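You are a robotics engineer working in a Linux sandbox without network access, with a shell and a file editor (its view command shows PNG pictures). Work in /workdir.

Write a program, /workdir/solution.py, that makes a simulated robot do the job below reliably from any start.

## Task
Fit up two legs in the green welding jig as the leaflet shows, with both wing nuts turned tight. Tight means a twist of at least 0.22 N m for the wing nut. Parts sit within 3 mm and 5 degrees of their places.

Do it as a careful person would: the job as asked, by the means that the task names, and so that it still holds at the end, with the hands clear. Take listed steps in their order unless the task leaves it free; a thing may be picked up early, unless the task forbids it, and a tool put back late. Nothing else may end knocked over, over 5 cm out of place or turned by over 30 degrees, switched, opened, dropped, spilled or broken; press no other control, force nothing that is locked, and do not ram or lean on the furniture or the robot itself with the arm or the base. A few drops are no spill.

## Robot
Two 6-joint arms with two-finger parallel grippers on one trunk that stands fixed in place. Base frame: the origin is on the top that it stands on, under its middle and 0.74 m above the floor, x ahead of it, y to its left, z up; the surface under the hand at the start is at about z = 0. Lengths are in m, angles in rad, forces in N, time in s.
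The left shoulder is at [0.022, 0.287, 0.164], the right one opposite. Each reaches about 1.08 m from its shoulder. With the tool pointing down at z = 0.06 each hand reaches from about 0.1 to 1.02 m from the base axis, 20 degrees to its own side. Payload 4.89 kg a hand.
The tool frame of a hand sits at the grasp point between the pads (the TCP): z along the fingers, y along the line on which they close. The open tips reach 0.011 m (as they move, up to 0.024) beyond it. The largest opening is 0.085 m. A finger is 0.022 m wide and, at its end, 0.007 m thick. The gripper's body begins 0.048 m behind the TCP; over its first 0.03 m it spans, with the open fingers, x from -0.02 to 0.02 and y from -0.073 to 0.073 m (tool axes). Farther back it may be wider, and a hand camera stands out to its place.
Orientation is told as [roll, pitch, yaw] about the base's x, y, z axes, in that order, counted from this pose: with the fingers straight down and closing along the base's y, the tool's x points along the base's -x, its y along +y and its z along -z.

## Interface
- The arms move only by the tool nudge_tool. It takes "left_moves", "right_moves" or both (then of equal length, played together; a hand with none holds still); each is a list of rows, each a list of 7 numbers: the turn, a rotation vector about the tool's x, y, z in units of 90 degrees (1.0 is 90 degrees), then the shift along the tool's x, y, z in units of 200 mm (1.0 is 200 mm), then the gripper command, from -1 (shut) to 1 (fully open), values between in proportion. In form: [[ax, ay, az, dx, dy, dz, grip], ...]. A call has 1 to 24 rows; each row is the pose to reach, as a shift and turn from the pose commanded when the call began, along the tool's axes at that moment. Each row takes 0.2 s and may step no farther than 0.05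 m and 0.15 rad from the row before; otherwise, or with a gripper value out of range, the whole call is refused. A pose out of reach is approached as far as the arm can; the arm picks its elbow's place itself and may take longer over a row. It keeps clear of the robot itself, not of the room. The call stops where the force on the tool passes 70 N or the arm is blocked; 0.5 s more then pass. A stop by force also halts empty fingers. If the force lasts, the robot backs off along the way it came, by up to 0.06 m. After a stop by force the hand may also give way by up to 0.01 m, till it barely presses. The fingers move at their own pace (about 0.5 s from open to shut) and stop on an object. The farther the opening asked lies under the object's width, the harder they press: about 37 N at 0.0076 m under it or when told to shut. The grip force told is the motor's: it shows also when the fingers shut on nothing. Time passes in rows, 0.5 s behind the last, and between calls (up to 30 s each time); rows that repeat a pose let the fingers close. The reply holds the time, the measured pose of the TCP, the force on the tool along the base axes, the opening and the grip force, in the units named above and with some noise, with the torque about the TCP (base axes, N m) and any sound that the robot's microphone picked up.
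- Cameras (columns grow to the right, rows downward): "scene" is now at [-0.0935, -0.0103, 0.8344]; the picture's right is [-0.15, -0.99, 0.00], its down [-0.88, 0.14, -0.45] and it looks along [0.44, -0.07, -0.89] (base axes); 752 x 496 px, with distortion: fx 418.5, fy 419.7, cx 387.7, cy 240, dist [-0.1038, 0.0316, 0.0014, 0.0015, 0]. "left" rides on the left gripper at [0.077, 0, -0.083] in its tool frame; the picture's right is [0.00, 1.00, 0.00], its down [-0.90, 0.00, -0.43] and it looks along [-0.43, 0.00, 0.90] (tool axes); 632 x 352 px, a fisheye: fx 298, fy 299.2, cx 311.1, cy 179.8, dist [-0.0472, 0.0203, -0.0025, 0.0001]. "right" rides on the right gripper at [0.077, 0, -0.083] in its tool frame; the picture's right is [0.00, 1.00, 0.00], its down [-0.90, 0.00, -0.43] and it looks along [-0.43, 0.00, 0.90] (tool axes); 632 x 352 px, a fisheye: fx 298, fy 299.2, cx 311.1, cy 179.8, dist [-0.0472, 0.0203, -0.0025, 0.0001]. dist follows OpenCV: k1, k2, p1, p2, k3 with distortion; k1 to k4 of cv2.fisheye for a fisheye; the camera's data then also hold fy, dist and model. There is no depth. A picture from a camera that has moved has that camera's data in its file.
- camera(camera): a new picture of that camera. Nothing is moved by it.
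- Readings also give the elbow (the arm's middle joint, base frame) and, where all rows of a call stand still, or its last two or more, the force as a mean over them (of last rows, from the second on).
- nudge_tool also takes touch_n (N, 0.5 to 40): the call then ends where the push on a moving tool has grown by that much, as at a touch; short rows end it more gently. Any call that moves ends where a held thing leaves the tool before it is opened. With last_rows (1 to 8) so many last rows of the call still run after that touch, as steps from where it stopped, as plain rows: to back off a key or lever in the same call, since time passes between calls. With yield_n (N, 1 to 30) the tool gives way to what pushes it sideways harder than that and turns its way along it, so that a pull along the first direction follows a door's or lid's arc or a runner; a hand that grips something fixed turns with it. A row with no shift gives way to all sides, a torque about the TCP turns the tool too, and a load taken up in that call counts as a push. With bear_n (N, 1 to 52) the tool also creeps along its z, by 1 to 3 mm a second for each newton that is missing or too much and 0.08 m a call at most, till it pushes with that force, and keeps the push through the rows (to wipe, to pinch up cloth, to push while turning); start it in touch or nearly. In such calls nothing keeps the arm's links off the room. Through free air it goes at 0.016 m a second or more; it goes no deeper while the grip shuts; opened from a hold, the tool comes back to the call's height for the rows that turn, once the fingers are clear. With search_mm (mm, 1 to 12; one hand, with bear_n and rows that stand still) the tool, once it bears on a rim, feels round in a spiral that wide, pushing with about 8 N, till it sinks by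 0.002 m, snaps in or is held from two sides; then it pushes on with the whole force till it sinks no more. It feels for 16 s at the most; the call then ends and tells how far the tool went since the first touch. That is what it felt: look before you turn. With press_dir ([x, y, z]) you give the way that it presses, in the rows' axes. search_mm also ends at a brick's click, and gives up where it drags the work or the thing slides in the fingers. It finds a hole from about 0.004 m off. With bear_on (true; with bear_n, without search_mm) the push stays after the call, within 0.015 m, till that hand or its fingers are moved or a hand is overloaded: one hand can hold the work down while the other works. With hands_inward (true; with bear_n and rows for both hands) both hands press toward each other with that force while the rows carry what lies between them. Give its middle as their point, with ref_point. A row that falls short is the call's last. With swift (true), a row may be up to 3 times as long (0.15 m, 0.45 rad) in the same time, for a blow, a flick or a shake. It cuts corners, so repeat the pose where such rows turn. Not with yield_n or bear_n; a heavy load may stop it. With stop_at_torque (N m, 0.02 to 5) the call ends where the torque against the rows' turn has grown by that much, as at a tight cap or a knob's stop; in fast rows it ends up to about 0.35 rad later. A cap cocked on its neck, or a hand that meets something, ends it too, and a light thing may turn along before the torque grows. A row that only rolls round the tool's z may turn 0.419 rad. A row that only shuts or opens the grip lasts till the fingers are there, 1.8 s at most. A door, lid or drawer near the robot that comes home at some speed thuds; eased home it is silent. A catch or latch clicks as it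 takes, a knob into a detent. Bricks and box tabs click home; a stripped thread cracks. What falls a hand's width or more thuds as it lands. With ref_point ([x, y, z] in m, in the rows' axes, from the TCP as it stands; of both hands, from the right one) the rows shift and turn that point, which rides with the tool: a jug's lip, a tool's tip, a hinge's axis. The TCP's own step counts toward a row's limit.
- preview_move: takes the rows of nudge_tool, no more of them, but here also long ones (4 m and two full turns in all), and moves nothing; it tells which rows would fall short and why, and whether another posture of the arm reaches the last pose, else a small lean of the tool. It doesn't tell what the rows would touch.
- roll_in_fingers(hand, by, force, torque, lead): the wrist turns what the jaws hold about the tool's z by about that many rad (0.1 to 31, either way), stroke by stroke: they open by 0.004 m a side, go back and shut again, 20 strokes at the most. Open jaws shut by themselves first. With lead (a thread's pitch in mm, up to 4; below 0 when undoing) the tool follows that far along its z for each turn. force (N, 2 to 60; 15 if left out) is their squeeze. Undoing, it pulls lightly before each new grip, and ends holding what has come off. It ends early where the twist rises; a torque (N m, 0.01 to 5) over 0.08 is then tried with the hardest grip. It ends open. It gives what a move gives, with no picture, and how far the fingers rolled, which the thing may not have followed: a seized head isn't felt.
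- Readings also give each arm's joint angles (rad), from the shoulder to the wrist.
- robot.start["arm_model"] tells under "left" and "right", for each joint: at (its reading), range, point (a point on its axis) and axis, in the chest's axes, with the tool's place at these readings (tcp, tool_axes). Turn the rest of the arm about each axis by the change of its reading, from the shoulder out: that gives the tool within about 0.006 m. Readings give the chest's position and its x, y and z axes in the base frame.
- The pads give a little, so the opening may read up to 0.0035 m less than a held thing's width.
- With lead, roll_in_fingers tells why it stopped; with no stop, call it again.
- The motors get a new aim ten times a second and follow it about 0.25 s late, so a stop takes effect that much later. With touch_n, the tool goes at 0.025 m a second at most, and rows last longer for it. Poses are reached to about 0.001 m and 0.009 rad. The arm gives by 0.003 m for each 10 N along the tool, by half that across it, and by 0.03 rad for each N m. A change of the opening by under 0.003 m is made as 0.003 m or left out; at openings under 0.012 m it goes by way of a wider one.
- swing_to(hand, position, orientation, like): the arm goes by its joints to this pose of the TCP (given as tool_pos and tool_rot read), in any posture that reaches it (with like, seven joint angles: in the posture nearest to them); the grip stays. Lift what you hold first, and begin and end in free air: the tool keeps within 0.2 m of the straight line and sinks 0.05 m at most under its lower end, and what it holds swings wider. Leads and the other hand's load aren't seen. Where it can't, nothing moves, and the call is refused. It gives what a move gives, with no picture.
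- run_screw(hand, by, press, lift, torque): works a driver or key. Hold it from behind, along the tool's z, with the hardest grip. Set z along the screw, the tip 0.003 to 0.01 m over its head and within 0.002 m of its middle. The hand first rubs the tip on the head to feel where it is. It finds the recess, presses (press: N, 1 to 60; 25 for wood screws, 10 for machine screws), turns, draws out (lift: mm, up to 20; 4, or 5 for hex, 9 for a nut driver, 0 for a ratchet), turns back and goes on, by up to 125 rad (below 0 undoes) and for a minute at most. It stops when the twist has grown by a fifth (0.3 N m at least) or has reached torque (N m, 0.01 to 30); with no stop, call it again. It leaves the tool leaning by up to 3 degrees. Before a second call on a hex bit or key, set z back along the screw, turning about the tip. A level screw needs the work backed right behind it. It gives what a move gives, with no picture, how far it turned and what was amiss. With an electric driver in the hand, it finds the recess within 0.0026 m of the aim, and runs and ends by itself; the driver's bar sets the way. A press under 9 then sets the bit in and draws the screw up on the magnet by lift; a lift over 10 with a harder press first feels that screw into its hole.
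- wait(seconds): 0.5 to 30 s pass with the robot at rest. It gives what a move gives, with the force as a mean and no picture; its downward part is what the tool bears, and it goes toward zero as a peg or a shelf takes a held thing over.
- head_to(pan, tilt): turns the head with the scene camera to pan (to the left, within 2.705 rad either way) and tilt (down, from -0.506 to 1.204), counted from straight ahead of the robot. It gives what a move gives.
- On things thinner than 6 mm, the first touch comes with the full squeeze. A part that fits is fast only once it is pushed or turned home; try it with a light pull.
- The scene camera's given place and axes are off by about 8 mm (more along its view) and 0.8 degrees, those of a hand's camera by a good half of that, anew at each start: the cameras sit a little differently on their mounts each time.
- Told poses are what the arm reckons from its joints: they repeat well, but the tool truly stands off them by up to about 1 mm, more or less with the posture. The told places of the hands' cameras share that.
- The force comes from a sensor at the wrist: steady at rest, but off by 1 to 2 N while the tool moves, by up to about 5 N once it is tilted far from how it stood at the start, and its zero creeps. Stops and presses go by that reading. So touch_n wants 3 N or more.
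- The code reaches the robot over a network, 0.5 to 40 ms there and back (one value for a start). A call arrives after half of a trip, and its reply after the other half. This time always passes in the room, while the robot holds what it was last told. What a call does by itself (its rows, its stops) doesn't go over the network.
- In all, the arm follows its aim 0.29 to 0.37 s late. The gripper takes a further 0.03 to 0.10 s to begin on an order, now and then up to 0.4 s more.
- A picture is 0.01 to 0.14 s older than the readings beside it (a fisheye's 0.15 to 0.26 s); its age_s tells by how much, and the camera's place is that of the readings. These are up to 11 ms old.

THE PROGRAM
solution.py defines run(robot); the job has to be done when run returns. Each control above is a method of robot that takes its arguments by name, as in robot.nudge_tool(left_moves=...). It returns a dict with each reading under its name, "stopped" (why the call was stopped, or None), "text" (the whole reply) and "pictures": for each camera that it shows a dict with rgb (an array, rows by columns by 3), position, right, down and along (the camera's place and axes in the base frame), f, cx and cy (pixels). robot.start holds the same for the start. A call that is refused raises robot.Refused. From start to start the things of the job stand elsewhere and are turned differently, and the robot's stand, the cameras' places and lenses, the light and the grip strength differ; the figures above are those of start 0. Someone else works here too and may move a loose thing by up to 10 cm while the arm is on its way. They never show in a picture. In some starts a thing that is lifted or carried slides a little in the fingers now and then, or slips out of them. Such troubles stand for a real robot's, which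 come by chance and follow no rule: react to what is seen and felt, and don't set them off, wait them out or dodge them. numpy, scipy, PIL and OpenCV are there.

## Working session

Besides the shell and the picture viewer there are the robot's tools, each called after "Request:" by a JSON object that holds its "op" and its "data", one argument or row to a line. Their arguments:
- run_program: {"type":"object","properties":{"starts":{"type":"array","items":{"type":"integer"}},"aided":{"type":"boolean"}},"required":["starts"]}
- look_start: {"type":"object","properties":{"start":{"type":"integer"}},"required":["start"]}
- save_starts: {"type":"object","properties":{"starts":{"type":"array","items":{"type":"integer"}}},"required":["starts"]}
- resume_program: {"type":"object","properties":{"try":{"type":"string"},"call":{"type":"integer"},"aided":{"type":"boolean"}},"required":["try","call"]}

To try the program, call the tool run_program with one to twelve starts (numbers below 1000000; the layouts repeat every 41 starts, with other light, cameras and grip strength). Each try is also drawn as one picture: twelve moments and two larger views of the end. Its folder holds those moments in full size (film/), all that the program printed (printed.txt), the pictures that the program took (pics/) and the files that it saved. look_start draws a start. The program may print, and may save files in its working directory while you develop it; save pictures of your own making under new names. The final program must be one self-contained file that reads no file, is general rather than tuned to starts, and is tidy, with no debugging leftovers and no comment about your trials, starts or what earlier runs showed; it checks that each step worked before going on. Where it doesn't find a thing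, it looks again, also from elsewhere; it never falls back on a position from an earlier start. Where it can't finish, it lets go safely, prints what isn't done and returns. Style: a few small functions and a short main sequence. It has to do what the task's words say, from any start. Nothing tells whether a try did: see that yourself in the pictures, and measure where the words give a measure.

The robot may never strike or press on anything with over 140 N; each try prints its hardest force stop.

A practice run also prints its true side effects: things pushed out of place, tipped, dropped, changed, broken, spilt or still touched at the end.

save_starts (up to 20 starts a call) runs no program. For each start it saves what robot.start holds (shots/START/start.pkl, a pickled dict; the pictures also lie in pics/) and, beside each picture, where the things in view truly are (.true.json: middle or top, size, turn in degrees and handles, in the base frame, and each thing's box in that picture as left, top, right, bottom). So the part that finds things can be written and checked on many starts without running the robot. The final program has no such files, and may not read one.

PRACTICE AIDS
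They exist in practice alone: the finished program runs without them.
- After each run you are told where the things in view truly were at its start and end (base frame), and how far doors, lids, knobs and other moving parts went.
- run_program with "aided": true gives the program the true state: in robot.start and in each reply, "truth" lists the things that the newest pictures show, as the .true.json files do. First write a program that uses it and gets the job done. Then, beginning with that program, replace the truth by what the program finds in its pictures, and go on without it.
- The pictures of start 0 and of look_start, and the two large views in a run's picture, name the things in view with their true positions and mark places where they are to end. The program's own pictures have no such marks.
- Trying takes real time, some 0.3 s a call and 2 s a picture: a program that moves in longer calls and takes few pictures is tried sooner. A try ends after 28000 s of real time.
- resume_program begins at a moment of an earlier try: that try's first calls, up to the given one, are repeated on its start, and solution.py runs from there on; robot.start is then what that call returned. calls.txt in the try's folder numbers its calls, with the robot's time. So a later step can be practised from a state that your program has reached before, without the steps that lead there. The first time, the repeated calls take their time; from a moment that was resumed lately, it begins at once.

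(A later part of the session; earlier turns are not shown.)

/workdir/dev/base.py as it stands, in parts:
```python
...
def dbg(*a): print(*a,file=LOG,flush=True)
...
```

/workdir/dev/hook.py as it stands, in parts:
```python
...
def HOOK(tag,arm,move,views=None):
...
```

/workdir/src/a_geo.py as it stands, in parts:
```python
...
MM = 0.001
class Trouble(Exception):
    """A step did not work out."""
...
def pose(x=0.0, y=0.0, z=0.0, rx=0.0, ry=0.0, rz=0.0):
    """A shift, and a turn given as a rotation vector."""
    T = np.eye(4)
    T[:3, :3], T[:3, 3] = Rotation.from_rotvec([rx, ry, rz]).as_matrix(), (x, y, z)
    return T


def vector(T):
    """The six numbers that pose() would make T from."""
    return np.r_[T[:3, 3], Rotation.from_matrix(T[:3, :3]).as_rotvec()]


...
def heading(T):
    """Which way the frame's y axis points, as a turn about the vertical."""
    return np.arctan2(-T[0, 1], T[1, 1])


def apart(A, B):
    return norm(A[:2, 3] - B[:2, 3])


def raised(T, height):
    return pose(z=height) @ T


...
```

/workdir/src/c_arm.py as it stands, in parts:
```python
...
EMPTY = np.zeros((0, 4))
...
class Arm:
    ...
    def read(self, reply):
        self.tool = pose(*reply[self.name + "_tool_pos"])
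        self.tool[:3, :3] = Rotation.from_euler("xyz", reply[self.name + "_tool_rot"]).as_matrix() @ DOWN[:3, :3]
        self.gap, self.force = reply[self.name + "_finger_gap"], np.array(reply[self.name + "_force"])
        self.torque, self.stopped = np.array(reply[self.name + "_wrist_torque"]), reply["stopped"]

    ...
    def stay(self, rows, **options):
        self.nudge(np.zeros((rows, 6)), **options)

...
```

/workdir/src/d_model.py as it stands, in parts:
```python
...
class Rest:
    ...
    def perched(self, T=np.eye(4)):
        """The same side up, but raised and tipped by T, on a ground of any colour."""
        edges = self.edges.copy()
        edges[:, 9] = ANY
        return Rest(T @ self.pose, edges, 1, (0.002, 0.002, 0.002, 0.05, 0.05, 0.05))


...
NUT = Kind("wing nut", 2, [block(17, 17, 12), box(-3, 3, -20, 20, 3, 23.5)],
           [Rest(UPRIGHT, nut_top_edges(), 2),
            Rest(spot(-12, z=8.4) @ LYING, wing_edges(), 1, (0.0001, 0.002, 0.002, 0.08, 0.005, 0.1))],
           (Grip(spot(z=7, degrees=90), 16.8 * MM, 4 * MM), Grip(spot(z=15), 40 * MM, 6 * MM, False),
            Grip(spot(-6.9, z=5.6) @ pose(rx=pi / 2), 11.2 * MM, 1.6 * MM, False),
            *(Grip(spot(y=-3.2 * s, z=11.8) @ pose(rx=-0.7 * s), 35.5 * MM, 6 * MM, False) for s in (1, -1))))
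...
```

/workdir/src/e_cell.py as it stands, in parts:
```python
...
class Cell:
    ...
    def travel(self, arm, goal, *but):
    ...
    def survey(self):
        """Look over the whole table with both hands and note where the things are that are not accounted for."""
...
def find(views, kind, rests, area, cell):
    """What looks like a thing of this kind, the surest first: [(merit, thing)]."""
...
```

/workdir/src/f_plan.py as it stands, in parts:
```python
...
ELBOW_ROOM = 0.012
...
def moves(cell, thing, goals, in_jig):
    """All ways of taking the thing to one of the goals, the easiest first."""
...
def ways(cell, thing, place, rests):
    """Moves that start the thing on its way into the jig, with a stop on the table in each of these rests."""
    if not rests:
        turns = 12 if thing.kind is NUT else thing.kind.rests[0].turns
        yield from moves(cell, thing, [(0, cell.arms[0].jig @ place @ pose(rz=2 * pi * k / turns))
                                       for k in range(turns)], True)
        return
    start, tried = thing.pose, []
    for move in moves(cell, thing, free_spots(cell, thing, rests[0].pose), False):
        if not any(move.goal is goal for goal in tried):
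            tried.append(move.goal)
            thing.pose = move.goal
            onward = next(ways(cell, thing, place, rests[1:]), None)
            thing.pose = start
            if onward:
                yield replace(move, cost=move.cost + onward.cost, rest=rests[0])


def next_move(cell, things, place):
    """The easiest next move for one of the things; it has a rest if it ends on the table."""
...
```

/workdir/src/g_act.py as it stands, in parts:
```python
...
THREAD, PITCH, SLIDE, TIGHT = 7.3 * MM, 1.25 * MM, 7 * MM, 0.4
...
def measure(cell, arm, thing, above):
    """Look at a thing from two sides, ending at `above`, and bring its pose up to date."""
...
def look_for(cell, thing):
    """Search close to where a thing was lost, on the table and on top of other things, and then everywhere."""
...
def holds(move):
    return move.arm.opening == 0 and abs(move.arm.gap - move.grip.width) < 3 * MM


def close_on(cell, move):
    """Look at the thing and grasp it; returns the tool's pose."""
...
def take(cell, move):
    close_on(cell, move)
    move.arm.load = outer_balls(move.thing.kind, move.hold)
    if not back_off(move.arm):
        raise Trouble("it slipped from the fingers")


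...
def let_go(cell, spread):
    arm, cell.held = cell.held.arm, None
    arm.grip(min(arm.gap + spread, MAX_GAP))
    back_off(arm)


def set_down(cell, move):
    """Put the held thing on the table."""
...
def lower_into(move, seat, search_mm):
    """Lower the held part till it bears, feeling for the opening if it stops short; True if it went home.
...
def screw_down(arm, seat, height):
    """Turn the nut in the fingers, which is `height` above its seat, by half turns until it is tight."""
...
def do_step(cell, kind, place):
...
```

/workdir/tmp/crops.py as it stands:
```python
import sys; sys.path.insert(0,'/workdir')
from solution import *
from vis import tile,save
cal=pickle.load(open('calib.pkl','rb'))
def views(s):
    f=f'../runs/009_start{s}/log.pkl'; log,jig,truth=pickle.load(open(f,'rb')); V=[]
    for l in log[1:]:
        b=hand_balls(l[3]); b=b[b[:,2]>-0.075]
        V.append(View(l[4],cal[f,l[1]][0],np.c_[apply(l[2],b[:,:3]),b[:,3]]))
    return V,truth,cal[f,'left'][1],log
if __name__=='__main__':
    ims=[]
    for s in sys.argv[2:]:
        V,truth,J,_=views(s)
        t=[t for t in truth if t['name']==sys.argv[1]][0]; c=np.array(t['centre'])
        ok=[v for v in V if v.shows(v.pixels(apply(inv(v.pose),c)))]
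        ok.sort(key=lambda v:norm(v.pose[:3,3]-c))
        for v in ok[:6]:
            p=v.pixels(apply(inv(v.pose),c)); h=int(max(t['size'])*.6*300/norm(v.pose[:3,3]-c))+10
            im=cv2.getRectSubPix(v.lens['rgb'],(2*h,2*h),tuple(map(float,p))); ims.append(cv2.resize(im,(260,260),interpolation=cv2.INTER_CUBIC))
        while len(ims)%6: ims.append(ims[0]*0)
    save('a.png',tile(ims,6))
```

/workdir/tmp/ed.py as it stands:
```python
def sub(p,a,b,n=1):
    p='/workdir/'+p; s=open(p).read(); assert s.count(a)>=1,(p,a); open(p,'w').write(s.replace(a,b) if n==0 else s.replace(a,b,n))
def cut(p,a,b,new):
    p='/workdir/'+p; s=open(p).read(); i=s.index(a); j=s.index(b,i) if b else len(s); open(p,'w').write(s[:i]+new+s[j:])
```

```bash
cd /workdir && cat src/g_act.py dev/base.py dev/hook.py build.sh; ls dev tmp runs | head -100
```

```text
# ---------------------------------------------------------------- handling the parts

THREAD, PITCH, SLIDE, TIGHT = 7.3 * MM, 1.25 * MM, 7 * MM, 0.4


def vantage(cell, arm, point, near):
    """A pose from which the hand's camera sees the point well, turned much like `near`."""
    room, poses = cell.room(), []
    for lean, way, turn in itertools.product((0, 0.3, 0.55), *[np.arange(8) * pi / 4] * 2):
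        T = pose(*point, lean * np.cos(way), lean * np.sin(way)) @ pose(rz=heading(near) + turn) @ DOWN
        poses.append((lean + 0.05 * norm(vector(inv(near) @ T)[3:]), T @ pose(-0.04, 0, -0.11)))
    for _, T in sorted(poses, key=lambda item: item[0]):
        if clearance(arm, T, arm.opening, room) > 0.008 and cell.route(arm, arm.aim, T) and cell.route(arm, T, near):
            return T
    raise Trouble("it cannot be looked at")


def measure(cell, arm, thing, above):
    """Look at a thing from two sides, ending at `above`, and bring its pose up to date."""
    views = [cell.view_from(arm, vantage(cell, arm, thing.top, above)), cell.view_from(arm, above)]
    (x, y, _), rest, was = thing.top, thing.rest, thing.pose
    found = detect(views, moved(pose(-x, -y) @ was, rest.edges), np.arange(-0.4, 0.41, 0.04),
                   (x - 0.015, x + 0.015, y - 0.015, y + 0.015), MM)
    score, T = found[0] if found else (0, pose(x, y))
    T, support = refine(views, rest.edges, T @ pose(-x, -y) @ was, rest.play, (4, 2))
    dbg('MEASURE', thing.kind.name, round(score, 2), round(support, 2), (vector(inv(was) @ T) * 1000).round(1))
    thing.pose, thing.lost = T, score + support < 1.1
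    if thing.lost:
        raise Trouble("it is not where it was")


def perches(kind):
    """The ways in which a dropped thing may lie on other things."""
    rests = [rest for rest in kind.rests if rest.pose[2, 3] in (0, rest.pose[2, 3] * (rest.pose[2, 2] < 0.5))]
    return [rest.perched(pose(z=z) @ pose(ry=tip)) for rest in rests
            for z in np.arange(0.003, 0.06, 0.006) for tip in (0, 0.17, 0.34, 0.5)]


def look_for(cell, thing):
    """Search close to where a thing was lost, on the table and on top of other things, and then everywhere."""
    x, y, z = thing.top
    arm, views, kind = min(cell.arms, key=lambda arm: apart(arm.tool, thing.pose)), [], thing.kind
    for way in np.arange(5) * 0.4 * pi + cell.dice.random():
        point = x + 0.07 * np.cos(way), y + 0.07 * np.sin(way), 0.1 if kind is LONG_BAR else 0.05
        with contextlib.suppress(Trouble):
            views.append(cell.view_from(arm, vantage(cell, arm, point, arm.aim)))
    HOOK('search', arm, thing, views)
    area = x - 0.13, x + 0.13, y - 0.13, y + 0.13
    if views:
        cell.note(views, kind, kind.rests, area, 0.75, 1.5 * MM)
        cell.note(views, kind, perches(kind), area, 0.6)
    if thing in cell.things:
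        cell.survey()
    if thing in cell.things:
        raise Trouble("it was not found again")


def holds(move):
    return move.arm.opening == 0 and abs(move.arm.gap - move.grip.width) < 3 * MM


def close_on(cell, move):
    """Look at the thing and grasp it; returns the tool's pose."""
    arm, thing = move.arm, move.thing
    arm.opening = opening(move.grip)
    measure(cell, arm, thing, hover(thing.pose @ move.hold))
    move.hold, _ = grasp(thing, move.grip, move.lean, move.goal)
    goal = thing.pose @ move.hold
    if clearance(arm, goal, arm.opening, cell.room(thing), slack=0.03) < -MM:
        raise Trouble("it lies otherwise than it seemed")
    if not (arm.move(raised(goal, 0.03)) and arm.move(goal, step=0.004, touch_n=6)):
        arm.blocked.append(goal)
        back_off(arm)
        raise Trouble("the fingers met something on the way down")
    cell.held = move
    arm.grip(0)
    if not holds(move):
        raise Trouble("the fingers did not close on it")
    x, _, z, _, lean, _ = vector(inv(goal) @ arm.tool)
    move.hold = move.hold @ pose(x, 0, z, ry=lean)


def take(cell, move):
    close_on(cell, move)
    move.arm.load = outer_balls(move.thing.kind, move.hold)
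    if not back_off(move.arm):
        raise Trouble("it slipped from the fingers")


def back_off(arm):
    return arm.follow(between(arm.aim, raised(arm.aim, 0.03), 0.008) + between(raised(arm.aim, 0.03), hover(arm.aim)))


def let_go(cell, spread):
    arm, cell.held = cell.held.arm, None
    arm.grip(min(arm.gap + spread, MAX_GAP))
    back_off(arm)


def set_down(cell, move):
    """Put the held thing on the table."""
    arm, goal = move.arm, move.goal @ move.hold
    cell.travel(arm, hover(goal), move.thing)
    HOOK('hover', arm, move)
    if arm.move(raised(goal, 0.03)) and arm.move(raised(goal, 0.01), step=0.005, touch_n=6):
        arm.move(raised(goal, -0.004), step=0.0015, touch_n=3)
    dbg('SET', (vector(inv(goal) @ arm.tool) * 1000).round(1))
    if arm.tool[2, 3] > goal[2, 3] + 12 * MM or not holds(move):
        raise Trouble("it did not come to rest on the table")
    move.thing.pose, move.thing.rest = move.goal, move.rest
    let_go(cell, ELBOW_ROOM)


def lower_into(move, seat, search_mm):
    """Lower the held part till it bears, feeling for the opening if it stops short; True if it went home.

    A part that has slid in the fingers is home while the tool is still a little above its seat.
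    """
    arm, nut = move.arm, move.thing.kind is NUT
    arm.move(raised(seat, 0.025 - 0.015 * nut), step=0.005, touch_n=8) and arm.move(raised(seat, -0.002), step=0.002, touch_n=8)
    dbg('LOWER', (vector(inv(seat) @ arm.tool) * 1000).round(1), arm.force)
    if holds(move) and not nut:
        arm.stay(8, bear_n=8, yield_n=3)
        dbg('BEAR', (vector(inv(seat) @ arm.tool) * 1000).round(1), arm.force)
        if arm.tool[2, 3] < seat[2, 3] + 1.5 * MM:
            return True
    if holds(move):
        arm.stay(3, bear_n=8, search_mm=search_mm)
        dbg('FEEL', (vector(inv(seat) @ arm.tool) * 1000).round(1), arm.force, str(arm.stopped)[28:90])
    if not holds(move):
        raise Trouble("it slipped from the fingers")
    return "sank" in str(arm.stopped) and arm.tool[2, 3] < seat[2, 3] + SLIDE and apart(arm.tool, seat) < 4 * MM


def screw_down(arm, seat, height):
    """Turn the nut in the fingers, which is `height` above its seat, by half turns until it is tight."""
    for stroke in range(1, 19):
        start = arm.aim
        arm.nudge([(0, 0, PITCH * k / 48, 0, 0, pi * k / 24) for k in range(1, 25)], stop_at_torque=0.3)
        dbg('TURN', stroke, round((arm.tool[2, 3] - seat[2, 3]) * 1000, 1), arm.torque, arm.force, arm.gap, arm.stopped and 'stop')
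        for _ in range(round((pi - abs(vector(inv(start) @ arm.aim)[5])) / 0.07)):
            if arm.torque[2] < TIGHT:
                arm.nudge([(0, 0, 0, 0, 0, 0.07)] * 3)
                dbg('CREEP', arm.torque, arm.force, arm.gap)
        if arm.torque[2] >= TIGHT:
            return
        arm.grip(0.052)
        start = raised(seat, max(height - stroke * PITCH / 2, 0))
        halfway = start @ pose(rz=pi / 2)
        arm.follow(between(arm.aim, halfway, spin=0.14) + between(halfway, start, spin=0.14))
        arm.grip(0)
        if abs(arm.gap - NUT.grips[0].width) > 3 * MM:
            break
    raise Trouble("the nut did not get tight")


def fit(cell, move):
    """Put the held part in its place in the jig, and look whether it sits there."""
    arm, thing = move.arm, move.thing
    place = arm.jig @ inv(cell.arms[0].jig) @ move.goal
    seat = place @ move.hold
    above = raised(seat, 0.067 - place[2, 3])
    cell.travel(arm, above, thing)
    HOOK('hover', arm, move)
    for search_mm in (3, 5):
        if lower_into(move, raised(seat, THREAD) if thing.kind is NUT else seat, search_mm):
            break
        arm.move(above, step=0.008)
    else:
        raise Trouble("it did not go home")
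    arm.load = EMPTY
    if thing.kind is NUT:
        screw_down(arm, seat, THREAD)
        place = arm.tool @ inv(move.hold)
        place[:3, 3] = (seat @ inv(move.hold))[:3, 3]
        thing.tight = True
    thing.pose, thing.rest = place, thing.kind.rests[0].perched()
    let_go(cell, 5 * MM)
    measure(cell, arm, thing, arm.aim)
    HOOK('placed', arm, move)


def is_home(thing, place):
    off = vector(inv(place) @ thing.pose)
    up = (inv(place) @ thing.pose)[2, 2]
    period = 2 * pi / thing.kind.rests[0].turns
    turn = 0 if thing.kind is NUT else (heading(inv(place) @ thing.pose) + period / 2) % period - period / 2
    return norm(off[:3]) < 2.7 * MM and abs(turn) < 0.08 and up > np.cos(0.08)


def free_hand(cell):
    """After a mishap, put back what is still held, or note where it was lost."""
    move = cell.held
    if move and holds(move) and len(move.arm.load):
        with contextlib.suppress(Trouble):
            set_down(cell, replace(move, goal=move.thing.pose, rest=move.thing.rest))
    if cell.held:
        move.thing.pose, move.thing.lost = move.arm.tool @ inv(move.hold), True
        let_go(cell, ELBOW_ROOM)


def advance(cell, kind, place):
    """Take the next step toward having a part of this kind in its place; True once it is there."""
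    things = [thing for thing in cell.things if thing.kind is kind]
    lost = [thing for thing in things if thing.lost]
    home = [thing for thing in things if is_home(thing, cell.arms[0].jig @ place)]
    if not things:
        cell.survey()
    elif lost:
        look_for(cell, lost[0])
    elif home:
        cell.things.remove(home[0])
        cell.fitted.append(home[0])
        return True
    else:
        move = next_move(cell, things, place)
        dbg('MOVE', kind.name, move.arm.name, kind.grips.index(move.grip), round(move.cost, 2), vector(move.thing.pose)[:3], move.rest and vector(move.goal)[:3], (move.thing.pose @ move.hold)[:3, 2].round(2))
        take(cell, move)
        (set_down if move.rest else fit)(cell, move)
    return False


def do_step(cell, kind, place):
    for _ in range(24):
        try:
            if advance(cell, kind, place):
                cell.doubt = 0.0
                return True
        except Trouble as trouble:
            print(f"{kind.name}: {trouble}")
            dbg('TROUBLE', kind.name, trouble)
            cell.doubt += 0.05
            free_hand(cell)
    return False


def run(robot):
    robot = SPY(robot)
    cell = Cell(robot)
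    for number, (kind, place) in enumerate(STEPS):
        if not do_step(cell, kind, place):
            print("Not fitted:", ", ".join(kind.name for kind, _ in STEPS[number:]))
            break
    for arm in cell.arms:
        with contextlib.suppress(Trouble):
            cell.travel(arm, arm.park)


import pickle, functools
np.set_printoptions(precision=4,suppress=True,linewidth=170)
LOG=open('dev.txt','w')
def dbg(*a): print(*a,file=LOG,flush=True)
class Spy:
    def __init__(s,r): s.r=r; s.start=r.start; s.Refused=r.Refused; s.truth=r.start.get('truth'); s.n=0; s.last=r.start; s.side='left'
    def __getattr__(s,name):
        def call(**kw):
            rep=getattr(s.r,name)(**kw); s.n+=1
            if rep.get('truth'): s.truth=rep['truth']
            if 't' in rep:
                s.last=rep
                side='left' if 'left_moves' in kw or kw.get('hand')=='left' else 'right' if 'right_moves' in kw or kw.get('hand')=='right' else getattr(s,'side','left')
                s.side=side
                extra=[l for l in rep['text'].split('\n') if not l.startswith(('t:','left_','right_','chest','head pan','left joints','right joints'))]
                dbg(f"#{s.n} t{rep['t']} {name[:5]} {side[0]}",len(kw.get(side+'_moves',[])),{k:v for k,v in kw.items() if 'moves' not in k} or '',rep[side+'_tool_pos'],rep[side+'_tool_rot'],'F',rep[side+'_force'],'T',rep[side+'_wrist_torque'],'gap',rep[side+'_finger_gap'],rep[side+'_grasp_force'],*extra)
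            elif name=='preview_move': dbg(f'#{s.n} preview',rep['text'][:160])
            else: dbg(f'#{s.n}',name,kw)
            return rep
        return call
    def things(s,name): return [t for t in s.truth if t['name']==name]
SHOTS=[]; SEARCHES=[]; DROP=0; CELL=None
MID={'fixing plate':1.5,'short bar':8,'clamp bridge':10,'wing nut':12,'long bar':60}
def SPY(robot):
    global ROBOT
    ROBOT=Spy(robot)
    old=Arm.look
    def look(a):
        v=old(a); v.index=len(SHOTS); SHOTS.append(dict(tag='look',n=ROBOT.n,arm=a.name,tool=a.tool,gap=a.gap,pic=v.lens,truth=ROBOT.truth)); return v
    Arm.look=look
    return ROBOT
def HOOK(tag,arm,move,views=None):
    if tag=='search':
        SEARCHES.append(dict(kind=move.kind.name,top=move.top,views=[v.index for v in views],known=[(t.kind.name,t.top) for t in CELL.things+CELL.fitted if t.rest and not t.lost]))
        if ROBOT.truth: dbg('SEARCH',move.top,[(t['centre'],t['yaw'],t['tilt'],t['foot_top_z']) for t in ROBOT.things(move.kind.name)])
    if tag=='placed':
        SHOTS[-1].update(tag=tag,kind=move.thing.kind.name,goal=arm.jig@inv(CELL.arms[0].jig)@move.goal)
        if ROBOT.truth and ROBOT.things(move.thing.kind.name):
            c=apply(SHOTS[-1]['goal'],[0,0,MID[move.thing.kind.name]*MM])
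            t=min(ROBOT.things(move.thing.kind.name),key=lambda t:norm(t['centre']-c))
            dbg('TRUTH',tag,((t['centre']-c)*1000).round(1),t['yaw'],t['tilt'],t['foot_top_z'])
    if tag=='hover' and DROP and not move.rest and CELL.doubt==0 and RNG.random()<DROP:
        far=RNG.random()<0.6
        d=RNG.uniform(-1,1,3)*((0.05,0.05,0.8) if far else (0.002,0.002,0.02))
        arm.move(pose(d[0],d[1],0.012*far)@arm.aim@pose(rz=d[2]))
        ld=arm.load; arm.grip(arm.gap+0.008); arm.load=ld; arm.grip(0); dbg('DROPPED',d); raise Trouble('dropped for practice')
_run=run
_Cell=Cell
def Cell(r):
    global CELL,RNG
    RNG=np.random.default_rng(int(abs(r.start['left_tool_pos'][0])*1e4))
    CELL=_Cell(r); return CELL
def run(robot):
    try: _run(robot)
    finally:
        pickle.dump((SHOTS,{a.name:(a.lens_error,a.jig) for a in CELL.arms},SEARCHES),open('log.pkl','wb'))
        print('fitted',len(CELL.fitted),'t',ROBOT.last['t'],'calls',ROBOT.n)
#!/bin/bash
cd /workdir; cat src/*.py $@ > solution.py; python3 -m py_compile solution.py && wc -l solution.py
dev:
base.py
e1.py
e2.py
e3.py
e4.py
e5.py
hook.py

runs:
002_start1
005_start0
006_start0
007_start0
008_start0
009_start1
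009_start12
009_start16
009_start27
009_start5
009_start6
009_start7
009_start9
010_start8
011_start8
012_start8
013_start8
014_start0
014_start3
014_start8
015_start0
016_start0
017_start10
017_start11
017_start3
017_start8

tmp:
a.png
b.png
ba.py
c.png
calib.pkl
calib.py
cams0.pkl
cand.py
crops.py
det.py
dev.txt
ed.py
fix0.npy
gg.py
lay.png
lay.py
m.py
meas.py
mont.py
p1.txt
p2.txt
plan.py
pv.py
pv2.py
sc0.png
sc1.png
sc2.png
sc3.png
sc4.png
sc5.png
sc6.png
src_v1
survey.py
sv.py
t.py
vis.py
```

```bash
cd /workdir/tmp && cat ed.py && cat > e.py <<'EOF'
from ed import *
p='../src/g_act.py'
cut(p,'def lower_into(','def screw_down(','''def lower_into(move, seat, search_mm):
    """Lower the held part till it bears, feeling for the opening if it stops short; True if it went home.

    A part that has slid in the fingers is home while the tool is still a little above its seat.
    """
    arm, nut = move.arm, move.thing.kind is NUT
    if arm.move(raised(seat, 0.01 if nut else 0.025), step=0.005, touch_n=8):
        arm.move(raised(seat, -0.002), step=0.002, touch_n=8)
    dbg('LOWER', (vector(inv(seat) @ arm.tool) * 1000).round(1), arm.force)
    if holds(move) and not nut:
        arm.stay(8, bear_n=8, yield_n=3)
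        dbg('BEAR', (vector(inv(seat) @ arm.tool) * 1000).round(1), arm.force)
        if arm.tool[2, 3] < seat[2, 3] + 1.5 * MM:
            return True
    if holds(move):
        arm.stay(3, bear_n=8, search_mm=search_mm)
        dbg('FEEL', (vector(inv(seat) @ arm.tool) * 1000).round(1), arm.force, str(arm.stopped)[28:90])
    if not holds(move):
        raise Trouble("it slipped from the fingers")
    return "sank" in str(arm.stopped) and arm.tool[2, 3] < seat[2, 3] + SLIDE and apart(arm.tool, seat) < 4 * MM


''')
cut(p,'def fit(cell','def do_step(','''def leave(cell, move, height):
    """Let go of a part in the jig, a nut once it is tight, and look how it sits."""
    arm, thing = move.arm, move.thing
    place = arm.jig @ inv(cell.arms[0].jig) @ move.goal
    arm.load = EMPTY
    if thing.kind is NUT:
        screw_down(arm, place @ move.hold, height)
        place, thing.tight = pose(*place[:3, 3], rz=heading(arm.tool @ inv(move.hold))), True
    thing.pose, thing.rest = place, thing.kind.rests[0].perched()
    let_go(cell, 5 * MM)
    measure(cell, arm, thing, arm.aim)
    HOOK('placed', arm, move)
    thing.pose = cell.arms[0].jig @ inv(arm.jig) @ thing.pose


def fit(cell, move):
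    """Put the held part in its place in the jig."""
    arm, thing = move.arm, move.thing
    seat = arm.jig @ inv(cell.arms[0].jig) @ move.goal @ move.hold
    above = raised(seat, 0.067 - move.goal[2, 3])
    cell.travel(arm, above, thing)
    HOOK('hover', arm, move)
    for search_mm in (3, 5):
        if lower_into(move, raised(seat, THREAD) if thing.kind is NUT else seat, search_mm):
            return leave(cell, move, THREAD)
        arm.move(above, step=0.008)
    raise Trouble("it did not go home")


def tighten(cell, nut, place):
    """Go on with a nut that is already on its stud."""
    for move in moves(cell, nut, [(0, pose(*place[:3, 3], rz=heading(nut.pose)))], True)[:1]:
        close_on(cell, move)
        return leave(cell, move, np.clip(nut.pose[2, 3] - place[2, 3], 0, THREAD))
    raise Trouble("there is no room to turn it")


def is_home(thing, place):
    off, period = inv(place) @ thing.pose, 2 * pi / thing.kind.rests[0].turns
    done = thing.tight if thing.kind is NUT else abs((heading(off) + period / 2) % period - period / 2) < 0.08
    return done and norm(off[:3, 3]) < 2.7 * MM and off[2, 2] > np.cos(0.08)


def free_hand(cell):
    """After a mishap, put back what is still held, or note where it was lost."""
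    move = cell.held
    if move and holds(move) and len(move.arm.load):
        with contextlib.suppress(Trouble):
            set_down(cell, replace(move, goal=move.thing.pose, rest=move.thing.rest))
    if cell.held:
        move.thing.pose, move.thing.lost = move.arm.tool @ inv(move.hold), True
        with contextlib.suppress(Trouble):
            let_go(cell, ELBOW_ROOM)


def advance(cell, kind, place):
    """Take the next step toward having a part of this kind in its place; True once it is there."""
    things = [thing for thing in cell.things if thing.kind is kind]
    if not things:
        return cell.survey()
    place = cell.arms[0].jig @ place
    for thing in things:
        if thing.lost:
            return look_for(cell, thing)
        if is_home(thing, place):
            cell.things.remove(thing)
            cell.fitted.append(thing)
            return True
        if kind is NUT and apart(thing.pose, place) < 4 * MM and thing.pose[2, 2] > 0.95:
            return tighten(cell, thing, place)
    move = next_move(cell, [thing for thing in things if thing.rest not in kind.rests] or things, place)
    dbg('MOVE', kind.name, move.arm.name, kind.grips.index(move.grip), round(move.cost, 2), vector(move.thing.pose)[:3], move.rest and vector(move.goal)[:3], (move.thing.pose @ move.hold)[:3, 2].round(2))
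    take(cell, move)
    return set_down(cell, move) if move.rest else fit(cell, move)


''')
sub(p,'"""Look at the thing and grasp it; returns the tool\'s pose."""','"""Look at the thing and shut the fingers on it."""')
sub('../src/f_plan.py','[(0, cell.arms[0].jig @ place @ pose(rz=2 * pi * k / turns))\n                                       for k in range(turns)], True)','[(0, place @ pose(rz=2 * pi * k / turns)) for k in range(turns)], True)')
EOF
python3 e.py && cd .. && ./build.sh dev/base.py dev/hook.py && cat tmp/plan.py | head -60
```

```text
def sub(p,a,b,n=1):
    p='/workdir/'+p; s=open(p).read(); assert s.count(a)>=1,(p,a); open(p,'w').write(s.replace(a,b) if n==0 else s.replace(a,b,n))
def cut(p,a,b,new):
    p='/workdir/'+p; s=open(p).read(); i=s.index(a); j=s.index(b,i) if b else len(s); open(p,'w').write(s[:i]+new+s[j:])Traceback (most recent call last):
  File "/workdir/tmp/e.py", line 3, in <module>
    cut(p,'def lower_into(','def screw_down(','''def lower_into(move, seat, search_mm):
    ~~~^^^^^^^^^^^^^^^^^^^^^^^^^^^^^^^^^^^^^^^^^^^^^^^^^^^^^^^^^^^^^^^^^^^^^^^^^^^^^^^^
        """Lower the held part till it bears, feeling for the opening if it stops short; True if it went home.
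        ^^^^^^^^^^^^^^^^^^^^^^^^^^^^^^^^^^^^^^^^^^^^^^^^^^^^^^^^^^^^^^^^^^^^^^^^^^^^^^^^^^^^^^^^^^^^^^^^^^^^^^
    ...<19 lines>...
    
    
    ''')
    ^^^^
  File "/workdir/tmp/ed.py", line 4, in cut
    p='/workdir/'+p; s=open(p).read(); i=s.index(a); j=s.index(b,i) if b else len(s); open(p,'w').write(s[:i]+new+s[j:])
                       ~~~~^^^
FileNotFoundError: [Errno 2] No such file or directory: '/workdir/../src/g_act.py'
```

```bash
cd /workdir/tmp && sed -i "s#'../src/#'src/#g" e.py && python3 e.py && cd .. && ./build.sh dev/base.py dev/hook.py && cat tmp/plan.py | head -60
```

```text
1101 solution.py
from crops import *
import time,json
K={k.name:k for k in(PLATE,SHORT_BAR,BRIDGE,NUT,LONG_BAR,BLOCK,STAND,LEAFLET)}
def world(s,sign):
    d=pickle.load(open(f'../shots/{s}/start.pkl','rb'))
    class R: start=d
    c=Cell(R)
    m=detect([View(d['pictures']['scene'])],JIG.rests[0].edges[::2],np.radians([0]),(.2,.5,-.2,.2),4*MM)[0][1]
    J=pose(round((m[0,3]+.012)/.05)*.05-.012,round(m[1,3]/.05)*.05)
    for a in c.arms: a.jig=J
    c.things=[Thing(JIG,None,J)]
    seen={}
    for cam in ['scene','left','right']:
        for t in json.load(open(f'../shots/{s}/pics/000_{cam}.true.json'))['things']: seen[(t['name'],tuple(t['centre']))]=t
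    for t in seen.values():
        k=K[t['name']]; a=np.radians(t['yaw']); r=k.rests[k in(PLATE,NUT,LONG_BAR)] if k.rests else None
        if k in(SHORT_BAR,LEAFLET): a+=pi/2
        if k is NUT: a+=pi/2*sign
        T=pose(*t['centre'][:2],rz=a)
        if k is LEAFLET: T=T@pose(-.095)
        c.things.append(Thing(k,r,T@(r.pose if r else np.eye(4))))
    return c
if __name__=='__main__':
  for s in map(int,sys.argv[1:]):
   for sign in(1,):
    c=world(s,sign); o=[]; t0=time.time()
    for kind,place in STEPS:
        th=[t for t in c.things if t.kind is kind]
        if not th: o.append('-'); continue
        txt=''
        for k in range(4):
            try: m=next_move(c,th,place); done=not m.rest
            except Trouble: txt+='FAIL'+str([t.pose[:2,3].round(2) for t in th]); break
            if not done or m.cost>1: txt+=f"<{m.arm.name[0]}g{kind.grips.index(m.grip)} {np.degrees(np.arccos(min(1,-(m.thing.pose@m.hold)[2,2]))):.0f} c{m.cost:.1f}>"
            else: txt+=m.arm.name[0]
            a=m.arm; a.opening=opening(m.grip); a.aim=a.park; up=hover(m.thing.pose@m.hold)
            try: vantage(c,a,apply(m.thing.pose @ inv(m.thing.rest.pose), m.thing.rest.edges[:, :3].mean(0)),up)
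            except Trouble: txt+='NOVANT'
            a.load=outer_balls(kind,m.hold); a.opening=0
            end=hover(m.goal@m.hold) if m.rest else raised(m.goal@m.hold,.067-m.goal[2,3])
            if not c.route(a,up,end,m.thing): txt+='NOROUTE'
            a.load=EMPTY
            m.thing.pose=m.goal; m.thing.rest=m.rest; th=[m.thing]
            if done: c.things.remove(m.thing); c.fitted.append(m.thing); break
        o.append(txt)
    print(s,sign,*o,round(time.time()-t0))
```

Request:
{"op": "run_program", "data": {
  "starts": [3],
  "aided": true
}}

```text
start 3: the program ran to its end; ended at 1189 s after 571 calls; force stops 0; side effects: none; picture: runs/018_start3/film.png
truly, at the start (base frame, m): fixing plate middle [0.47, 0.176, 0.02], turned -81.0 degrees; short bar middle [0.193, 0.338, 0.008], turned -69.0 degrees; short bar middle [0.373, 0.269, 0.008], turned -52.0 degrees; long bar middle [0.32, -0.259, 0.065], turned -82.0 degrees; clamp bridge middle [0.192, -0.025, 0.01], turned -61.0 degrees; fixing plate middle [0.483, 0.087, 0.02], turned -81.0 degrees; short bar middle [0.374, 0.211, 0.008], turned -84.0 degrees; short bar middle [0.183, 0.165, 0.008], turned -60.0 degrees; long bar middle [0.329, -0.318, 0.065], turned -82.0 degrees; clamp bridge middle [0.161, -0.3, 0.01], turned 135.0 degrees; wing nut middle [0.498, -0.065, 0.009], turned 155.0 degrees; wing nut middle [0.466, -0.264, 0.009], turned 122.0 degrees; plate stand middle [0.477, 0.132, 0.012], turned -81.0 degrees; leaflet middle [0.642, -0.063, 0.133], turned -92.0 degrees; post block middle [0.324, -0.288, 0.014], turned -82.0 degrees
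truly, at the end (base frame, m): fixing plate middle [0.344, 0.027, 0.026], turned -90.0 degrees; short bar middle [0.38, -0.139, 0.032], turned 180.0 degrees; short bar middle [0.38, 0.039, 0.032], turned 0.0 degrees; long bar middle [0.38, -0.09, 0.084], turned 0.0 degrees; clamp bridge middle [0.343, 0.027, 0.038], turned -135.0 degrees; fixing plate middle [0.343, -0.127, 0.026], turned 90.0 degrees; short bar middle [0.331, -0.09, 0.032], turned -90.0 degrees; short bar middle [0.331, -0.01, 0.032], turned 90.0 degrees; long bar middle [0.38, -0.01, 0.084], turned 180.0 degrees; clamp bridge middle [0.342, -0.127, 0.038], turned -45.0 degrees; wing nut middle [0.343, -0.127, 0.06], turned 117.0 degrees; wing nut middle [0.343, 0.027, 0.06], turned -75.0 degrees; post block middle [0.324, -0.289, 0.014], turned -82.0 degrees
fitted 12 t 1188.6 calls 571
```

```bash
cd /workdir && grep -v '^#\|^FOUND' runs/018_start3/dev.txt | cut -c1-190
```

```text
CAL left 0.82205105 0.9288607491011871 [-5.291  -3.2397  0.0808  3.186  -6.0501  4.331  -4.8237 -5.7741 -1.0999]
CAL right 0.75211126 0.9466873795582864 [ 0.4674 -1.7683  3.9636  4.535   0.5069 11.6248  2.5223  0.66   -2.7845]
MOVE fixing plate left 1 0.49 [0.4696 0.1765 0.018 ] None [ 0.  0. -1.]
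MEASURE fixing plate 0.9 1.0 [ 0.1  0.2  0.   0.  -0.  -2.2]
LOWER [ 0.5 -0.3 -0.1 -0.   1.9 -4.3] [-0.3 -0.2  3.6]
BEAR [ 0.3 -0.5 -0.1  1.   1.9 -1.3] [-2.4 -0.4  7.9]
MEASURE fixing plate 0.97 0.99 [ 0.6  0.  -0.3  1.3  9.2  1.8]
TRUTH placed [ 1.2 -0.2  0.5] -90.0 0 [0.024, 0.027]
MOVE fixing plate right 1 0.58 [0.4829 0.0874 0.018 ] None [ 0.  0. -1.]
MEASURE fixing plate 0.86 0.94 [-0.8 -0.8  0.  -0.   0.   3.6]
LOWER [  1.2   0.2 -31.4  -2.   -0.1  -0.6] [-0.4  0.2 -0.7]
BEAR [  1.2   0.5 -18.   -3.    1.9  -0.6] [0.8 1.4 0.3]
FEEL [ 1.4  1.6  1.4 19.   1.9 -9.6] [-8.6 -6.1  8.3] 
LOWER [1.  0.4 1.4 2.  1.9 2.4] [-0.6  3.4  2.6]
BEAR [1.  0.8 1.5 3.  3.9 0.4] [0.3 3.3 5. ]
MEASURE fixing plate 0.98 1.0 [ 0.3  0.1 -0.2 10.8  0.7  1.3]
TRUTH placed [1.2 1.4 0.5] 90.0 0 [0.024, 0.027]
MOVE short bar left 0 0.15 [ 0.1826  0.165  -0.    ] None [-0.  0. -1.]
MEASURE short bar 0.92 0.96 [ 0.2  0.1  0.   0.  -0.   1.5]
LOWER [ 0.4  0.1 -0.3 -0.  -2.  -0.7] [0.2 0.8 3.1]
BEAR [ 0.7  0.4 -0.2 -2.  -0.  -1.7] [-0.4  0.9  5.1]
MEASURE short bar 0.92 0.91 [-0.1  0.5 -0.7  4.5 19.2 -0. ]
TRUTH placed [ 0.5 -0.2  0. ] 90.0 90 [0.024, 0.04]
MOVE short bar left 0 0.15 [ 0.3733  0.2695 -0.    ] None [-0.  0. -1.]
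MEASURE short bar 0.92 0.99 [-0.6 -0.1  0.   0.  -0.  -0.9]
LOWER [-0.2 -0.2  0.2  0.  -0.   4.7] [-0.1  2.5  4. ]
BEAR [ 0.3 -0.6  0.2 -0.  -0.  -5.3] [-1.1  2.2  4.9]
MEASURE short bar 0.86 0.87 [ 0.  -0.5  0.1 -3.7 30.4  9.2]
TRUTH placed [ 0.2 -0.4  0. ] 0.0 90 [0.024, 0.04]
MOVE short bar left 0 0.2 [ 0.3736  0.2108 -0.    ] None [-0.  0. -1.]
MEASURE short bar 0.9 0.98 [ 0.6 -0.4  0.  -0.  -0.   2.9]
LOWER [-0.   0.3  0.2 -3.   2.   1.5] [-1.   1.3  3.5]
BEAR [-0.1  0.2  0.3 -3.   5.   0.5] [0.7 2.8 8.5]
MEASURE short bar 0.93 0.97 [ -0.1  -0.6  -0.3  -6.9 -29.5   0.3]
TRUTH placed [ 0.6 -0.2  0. ] -90.0 90 [0.024, 0.04]
MOVE short bar left 1 1.24 [ 0.1928  0.3378 -0.    ] [0.42 0.4  0.  ] [-0.66 -0.25 -0.71]
MEASURE short bar 0.9 0.98 [ 0.5 -0.3  0.   0.   0.   0.3]
SET [-0.2 -0.2  0.2  2.3  2.   2.7]
MOVE short bar left 0 0.25 [0.42 0.4  0.  ] None [ 0.  0. -1.]
MEASURE short bar 0.92 1.0 [-0.1 -0.3 -0.   0.   0.   1.6]
LOWER [-0.2  0.1  0.  -4.   1.   1.1] [0.5 0.  1.6]
BEAR [-0.2  0.4  0.1 -2.  -1.   1.1] [-1.1  1.9  8.3]
MEASURE short bar 0.98 1.0 [-0.   0.8  0.   5.1 37.6 -3.2]
TRUTH placed [0.4 0.  0. ] 180.0 90 [0.024, 0.04]
MOVE clamp bridge left 0 0.18 [ 0.1918 -0.0258 -0.    ] None [-0. -0. -1.]
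MEASURE clamp bridge 0.89 1.0 [ 0.3 -0.8  0.  -0.   0.   1.8]
LOWER [ 0.   0.3  0.2  0.   1.  -3.3] [-0.4  1.6  2.2]
BEAR [-0.1  0.5  0.2  2.   1.  -3.3] [-0.9  1.7  5.7]
MEASURE clamp bridge 0.94 0.98 [ 0.6 -0.5  0.5 -4.7 11.4  0.8]
TRUTH placed [ 0.2 -0.2  0.3] -135.0 0 [0.028, 0.048]
MOVE clamp bridge right 3 1.17 [ 0.1593 -0.3002  0.    ] [ 0.42 -0.54  0.  ] [ 0.5  -0.5  -0.71]
MEASURE clamp bridge 0.9 0.86 [-1.2 -0.4  0.  -0.   0.  -0.4]
SET [-0.1  0.4  0.3 -3.9  2.  -0.1]
MOVE clamp bridge right 0 0.1 [ 0.42 -0.54  0.  ] None [-0. -0. -1.]
MEASURE clamp bridge 0.9 1.0 [ 1.2  0.7  0.   0.  -0.  -8.4]
LOWER [-0.4  0.7  0.1  2.  -2.  -4.2] [ 1.   0.1 -2.1]
BEAR [-0.3  0.7  0.2 -2.  -4.  -4.2] [ 1.9 -1.2  3.9]
MEASURE clamp bridge 0.94 0.96 [ -0.8  -0.7   0.6  -5.5 -15.7   1.6]
TRUTH placed [0.2 1.4 0.3] -45.0 0 [0.028, 0.048]
MOVE wing nut right 1 1.3 [ 0.4546 -0.2708  0.0084] [ 0.4485 -0.4915  0.0084] [ 0.  0. -1.]
MEASURE wing nut 0.92 0.8 [  0.   -0.2   0.1 -30.3  -1.8  -0.6]
SET [ 0.1  0.1  0.1 -1.4  1.7 -1.1]
MOVE wing nut right 1 1.02 [ 0.4485 -0.4915  0.0084] [ 0.46 -0.5   0.  ] [ 0.58  0.58 -0.57]
MEASURE wing nut 0.92 0.86 [  0.   -1.8   1.9   1.7   0.1 125.8]
SET [-0.9 -0.1 -1.4  3.  -5.   1.3]
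MOVE wing nut right 0 0.17 [ 0.46 -0.5   0.  ] None [-0.  0. -1.]
MEASURE wing nut 0.84 0.84 [-1.3 -0.1  0.  -0.  -0.  71.3]
LOWER [ 0.2 -0.3 -0.5 -3.  -1.  -1. ] [ 0.1 -0.6  0.4]
FEEL [ 0.3  0.  -0.2 13.  -6.   1.1] [-0.1 -0.6  0.5] ): it sank and bears again, or is held from two sides; the com
TURN 1 7.0 [ 0.27 -0.09  0.07] [ 1.7  9.7 -2.9] 0.0167 None
TURN 2 6.4 [ 0.55 -0.13  0.05] [ 1.9 12.1 -0.4] 0.0167 None
TURN 3 5.8 [ 0.4  -0.07  0.03] [ 1.3  9.  -0.7] 0.0167 None
TURN 4 5.0 [ 0.27 -0.07  0.03] [ 1.3  9.  -0.1] 0.0167 None
TURN 5 5.0 [ 0.32 -0.02  0.03] [ 2.6 11.8  0.3] 0.0167 None
TURN 6 3.4 [ 0.31 -0.13  0.04] [ 1.4  8.8 -0.1] 0.0167 None
TURN 7 4.1 [ 0.31 -0.17  0.04] [2.5 8.9 0.4] 0.0167 None
TURN 8 2.8 [ 0.45 -0.15  0.03] [ 1.4 12.2  0.2] 0.0167 None
TURN 9 1.9 [ 0.49 -0.13  0.04] [ 1.5 12.4 -0.3] 0.0167 None
TURN 10 1.8 [ 0.42 -0.09  0.03] [ 5.1 14.8  0.2] 0.0167 None
TURN 11 0.9 [ 0.61 -0.1   0.03] [-0.4 26.1 -0.5] 0.0167 None
TURN 12 0.5 [0.51 0.16 0.1 ] [-10.   19.4   2.4] 0.0167 None
TURN 13 -1.1 [-0.08  0.01 -0.19] [-1.2 -1.9  0.1] 0.0167 stop
CREEP [ 0.03 -0.01  0.21] [-0.4 -3.2  0. ] 0.0173
CREEP [-0.09 -0.01  0.37] [0.8 0.1 0. ] 0.0176
CREEP [0.01 0.17 0.48] [ 1.8 -1.3  1.3] 0.018
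MEASURE wing nut 0.57 0.61 [  0.2   0.7   0.3   8.7   1.7 412.6]
TRUTH placed [0.8 1.4 0.3] -75.0 0 [0.048, 0.072]
MOVE wing nut right 1 1.52 [ 0.4924 -0.0764  0.0084] [ 0.5    -0.432   0.0084] [ 0.  0. -1.]
MEASURE wing nut 0.92 0.88 [ -0.    0.5  -0.5  -5.1  -0.3 -24.8]
SET [-0.6 -0.3  0.1  0.1 -0.  -0.3]
MOVE wing nut right 1 1.01 [ 0.5    -0.432   0.0084] [ 0.5  -0.44  0.  ] [-0.   -0.82 -0.57]
MEASURE wing nut 0.87 0.75 [ 0.  -1.3  0.2 -3.8  0.1 81.7]
SET [-0.1  0.5  0.2  3.2 -0.3 -1.1]
MOVE wing nut right 0 0.13 [ 0.5  -0.44  0.  ] None [-0.  0. -1.]
MEASURE wing nut 0.76 0.75 [ -2.1   0.5   0.    0.    0.  112.4]
LOWER [-0.3 -1.1 -0.6  5.   5.  -2.4] [ 0.7 -0.5  0.5]
FEEL [-0.6 -1.1 -0.3  5.  17.  -2.4] [ 1.  -1.5  0.2] ): it sank and bears again, or is held from two sides; the com
TURN 1 6.9 [0.08 0.17 0.02] [-2.5  3.8  0.1] 0.0167 None
TURN 2 6.3 [ 0.27 -0.09  0.03] [-2.2 11.9 -0.1] 0.0167 None
TURN 3 6.3 [ 0.3  -0.07  0.02] [ 1.9 11.   2.2] 0.0167 None
TURN 4 5.5 [0.31 0.09 0.02] [ 1.6 10.3  1. ] 0.0167 None
TURN 5 4.8 [0.38 0.08 0.02] [1.4 5.7 1.2] 0.0167 None
TURN 6 4.3 [0.29 0.13 0.03] [1.5 9.5 0.6] 0.0167 None
TURN 7 3.7 [0.27 0.   0.01] [0.3 5.7 1.8] 0.0167 None
TURN 8 2.5 [0.26 0.09 0.05] [1.4 6.4 0.2] 0.0167 None
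TURN 9 2.6 [0.38 0.05 0.01] [0.3 5.4 2.2] 0.0167 None
TURN 10 1.5 [0.32 0.01 0.02] [ 0.8 10.   1.2] 0.0167 None
TURN 11 1.0 [0.27 0.09 0.03] [1.8 6.8 0.3] 0.0167 None
TURN 12 0.2 [ 0.1  -0.02  0.18] [3.7 6.  0.9] 0.0167 None
TURN 13 0.6 [ 0.14  0.02 -0.22] [ 0.3 -2.   0.3] 0.0167 stop
CREEP [-0.08 -0.13  0.33] [0.3 0.5 0.2] 0.0167
CREEP [0.08 0.07 0.24] [ 0.7 -1.4  0.2] 0.0167
CREEP [0.11 0.12 0.34] [ 0.9 -1.7  0.1] 0.0173
CREEP [0.32 0.33 0.52] [ 1.4 -1.5  0.2] 0.0173
MEASURE wing nut 0.53 0.63 [ -1.    0.4  -0.1  -0.1  -0.8 395.7]
TRUTH placed [1.2 1.4 0.3] 117.0 0 [0.048, 0.072]
MOVE long bar right 0 0.13 [ 0.3269 -0.3183  0.005 ] None [-0.  0. -1.]
MEASURE long bar 0.86 0.82 [ 0.  -1.  -0.   0.   0.  -5.9]
LOWER [ 0.3  0.1 -0.6 -0.   2.   4.4] [0.1 0.  3.1]
BEAR [ 0.1  0.1 -0.6 -0.   3.   4.4] [-0.3  0.5  5.2]
MEASURE long bar 0.93 0.75 [-0.3 -1.  -0.2  0.6 -3.5 -8.4]
TRUTH placed [0.9 1.5 0. ] 180.0 0 [0.024, 0.144]
MOVE long bar right 0 0.09 [ 0.3183 -0.2593  0.005 ] None [ 0. -0. -1.]
MEASURE long bar 0.85 0.8 [-0.1 -0.7 -0.  -0.   0.  29.5]
LOWER [ 0.  -0.4 -0.5  5.  -2.   4. ] [1.2 0.5 2.2]
BEAR [-0.8 -0.8 -0.6 -0.   3.   4. ] [ 0.9 -0.4  5.4]
MEASURE long bar 0.91 0.62 [-0.1  1.  -0.4  2.5  4.1 -2.5]
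TRUTH placed [1.1 1.5 0. ] 0.0 0 [0.024, 0.144]
```

View /workdir/runs/018_start3/film.png

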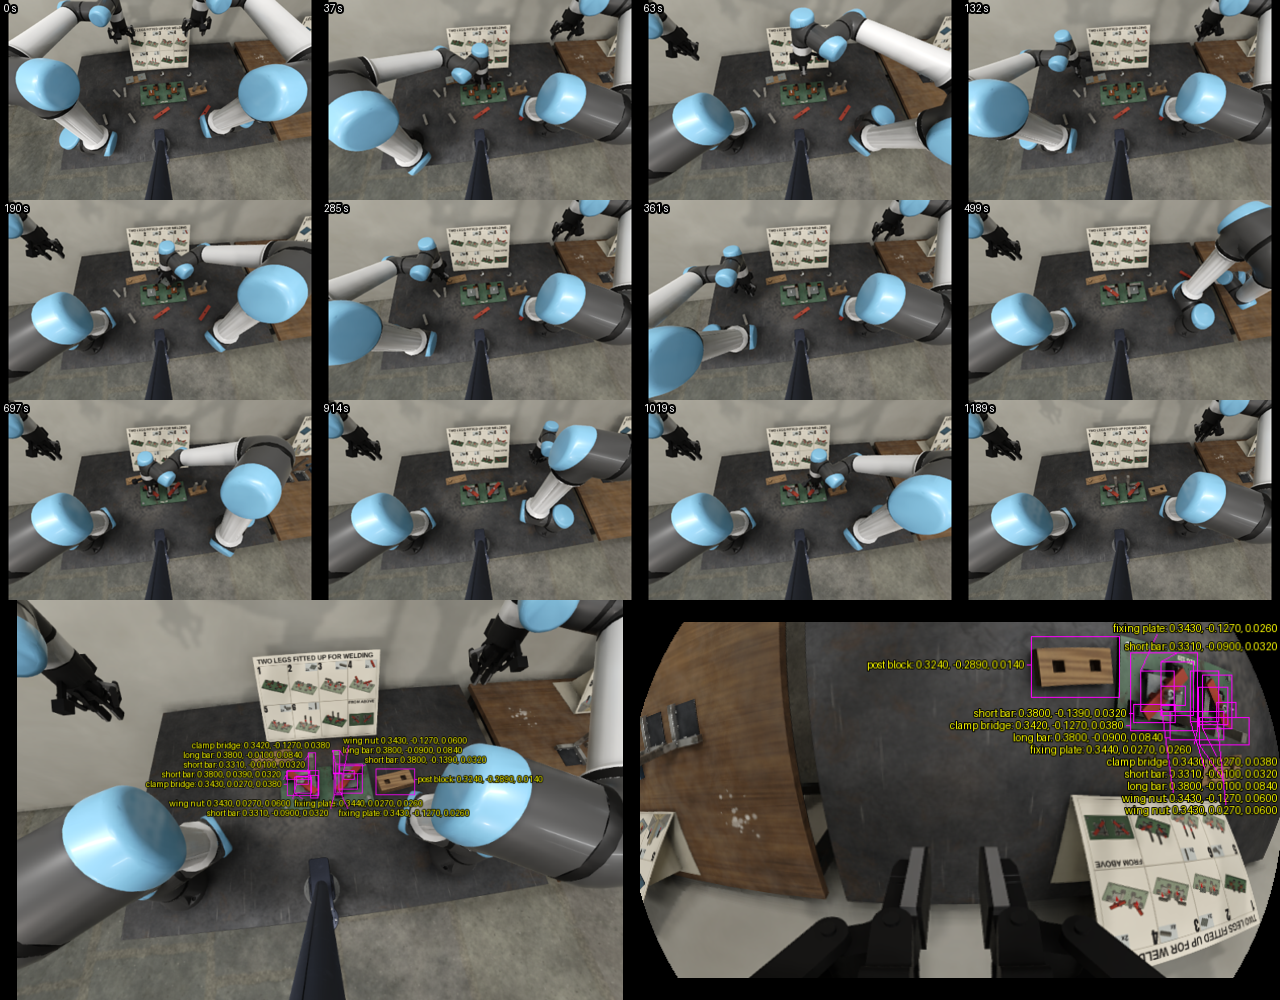

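```bash
cd /workdir/tmp && cat > e.py <<'EOF'
from ed import *
p='src/g_act.py'
sub(p,'np.arange(-0.4, 0.41, 0.04)','np.arange(-0.8, 0.81, 0.05)')
EOF
python3 e.py && cd .. && ./build.sh dev/base.py dev/hook.py && cat > tmp/sum.py <<'EOF'
import sys,glob,re
# compact summary of dev logs: sum.py RUNNO [-v]
for d in sorted(glob.glob(f'/workdir/runs/{int(sys.argv[1]):03d}_start*'),key=lambda s:int(s.split('start')[1])):
    if len(sys.argv)>2 and d.split('start')[1] not in sys.argv[2:]: continue
    print('==',d.split('/')[-1]); n='0'; last=''; o=[]; tq=[]; turns=0
    try: L=open(d+'/dev.txt').read().split('\n')
    except FileNotFoundError: continue
    for l in L:
        if l.startswith('#'):
            n=l.split()[0]
            if re.search('thud|crack|sound',l): print('  ',n,'SOUND',l[l.find('gap'):][:150])
            continue
        w=l.split()
        if not w: continue
        if w[0]=='MOVE': last=l
        if w[0] in('TROUBLE','SEARCH','DROPPED'): print('  ',n,l[:230],'|',last[5:75] if w[0]=='TROUBLE' else '')
        if w[0]=='MEASURE':
            s=[float(x) for x in re.findall(r' (\d\.\d+)',l[:l.find('[')])]
            if len(s)==2 and sum(s)<1.4: print('  ',n,l)
        if w[0]=='TURN': turns=int(w[1])
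        if w[0] in('TURN','CREEP'): tz=l.split('[')[1].split(']')[0].split()[2]
        if w[0]=='TRUTH':
            v=[float(x) for x in l.split('[')[1].split(']')[0].split()]
            o.append(f"{sum(x*x for x in v)**.5:.1f}"+(f"({turns},{tz})" if 'nut' in last else ''))
    print('   off',*o)
EOF
```

```text
1101 solution.py
```

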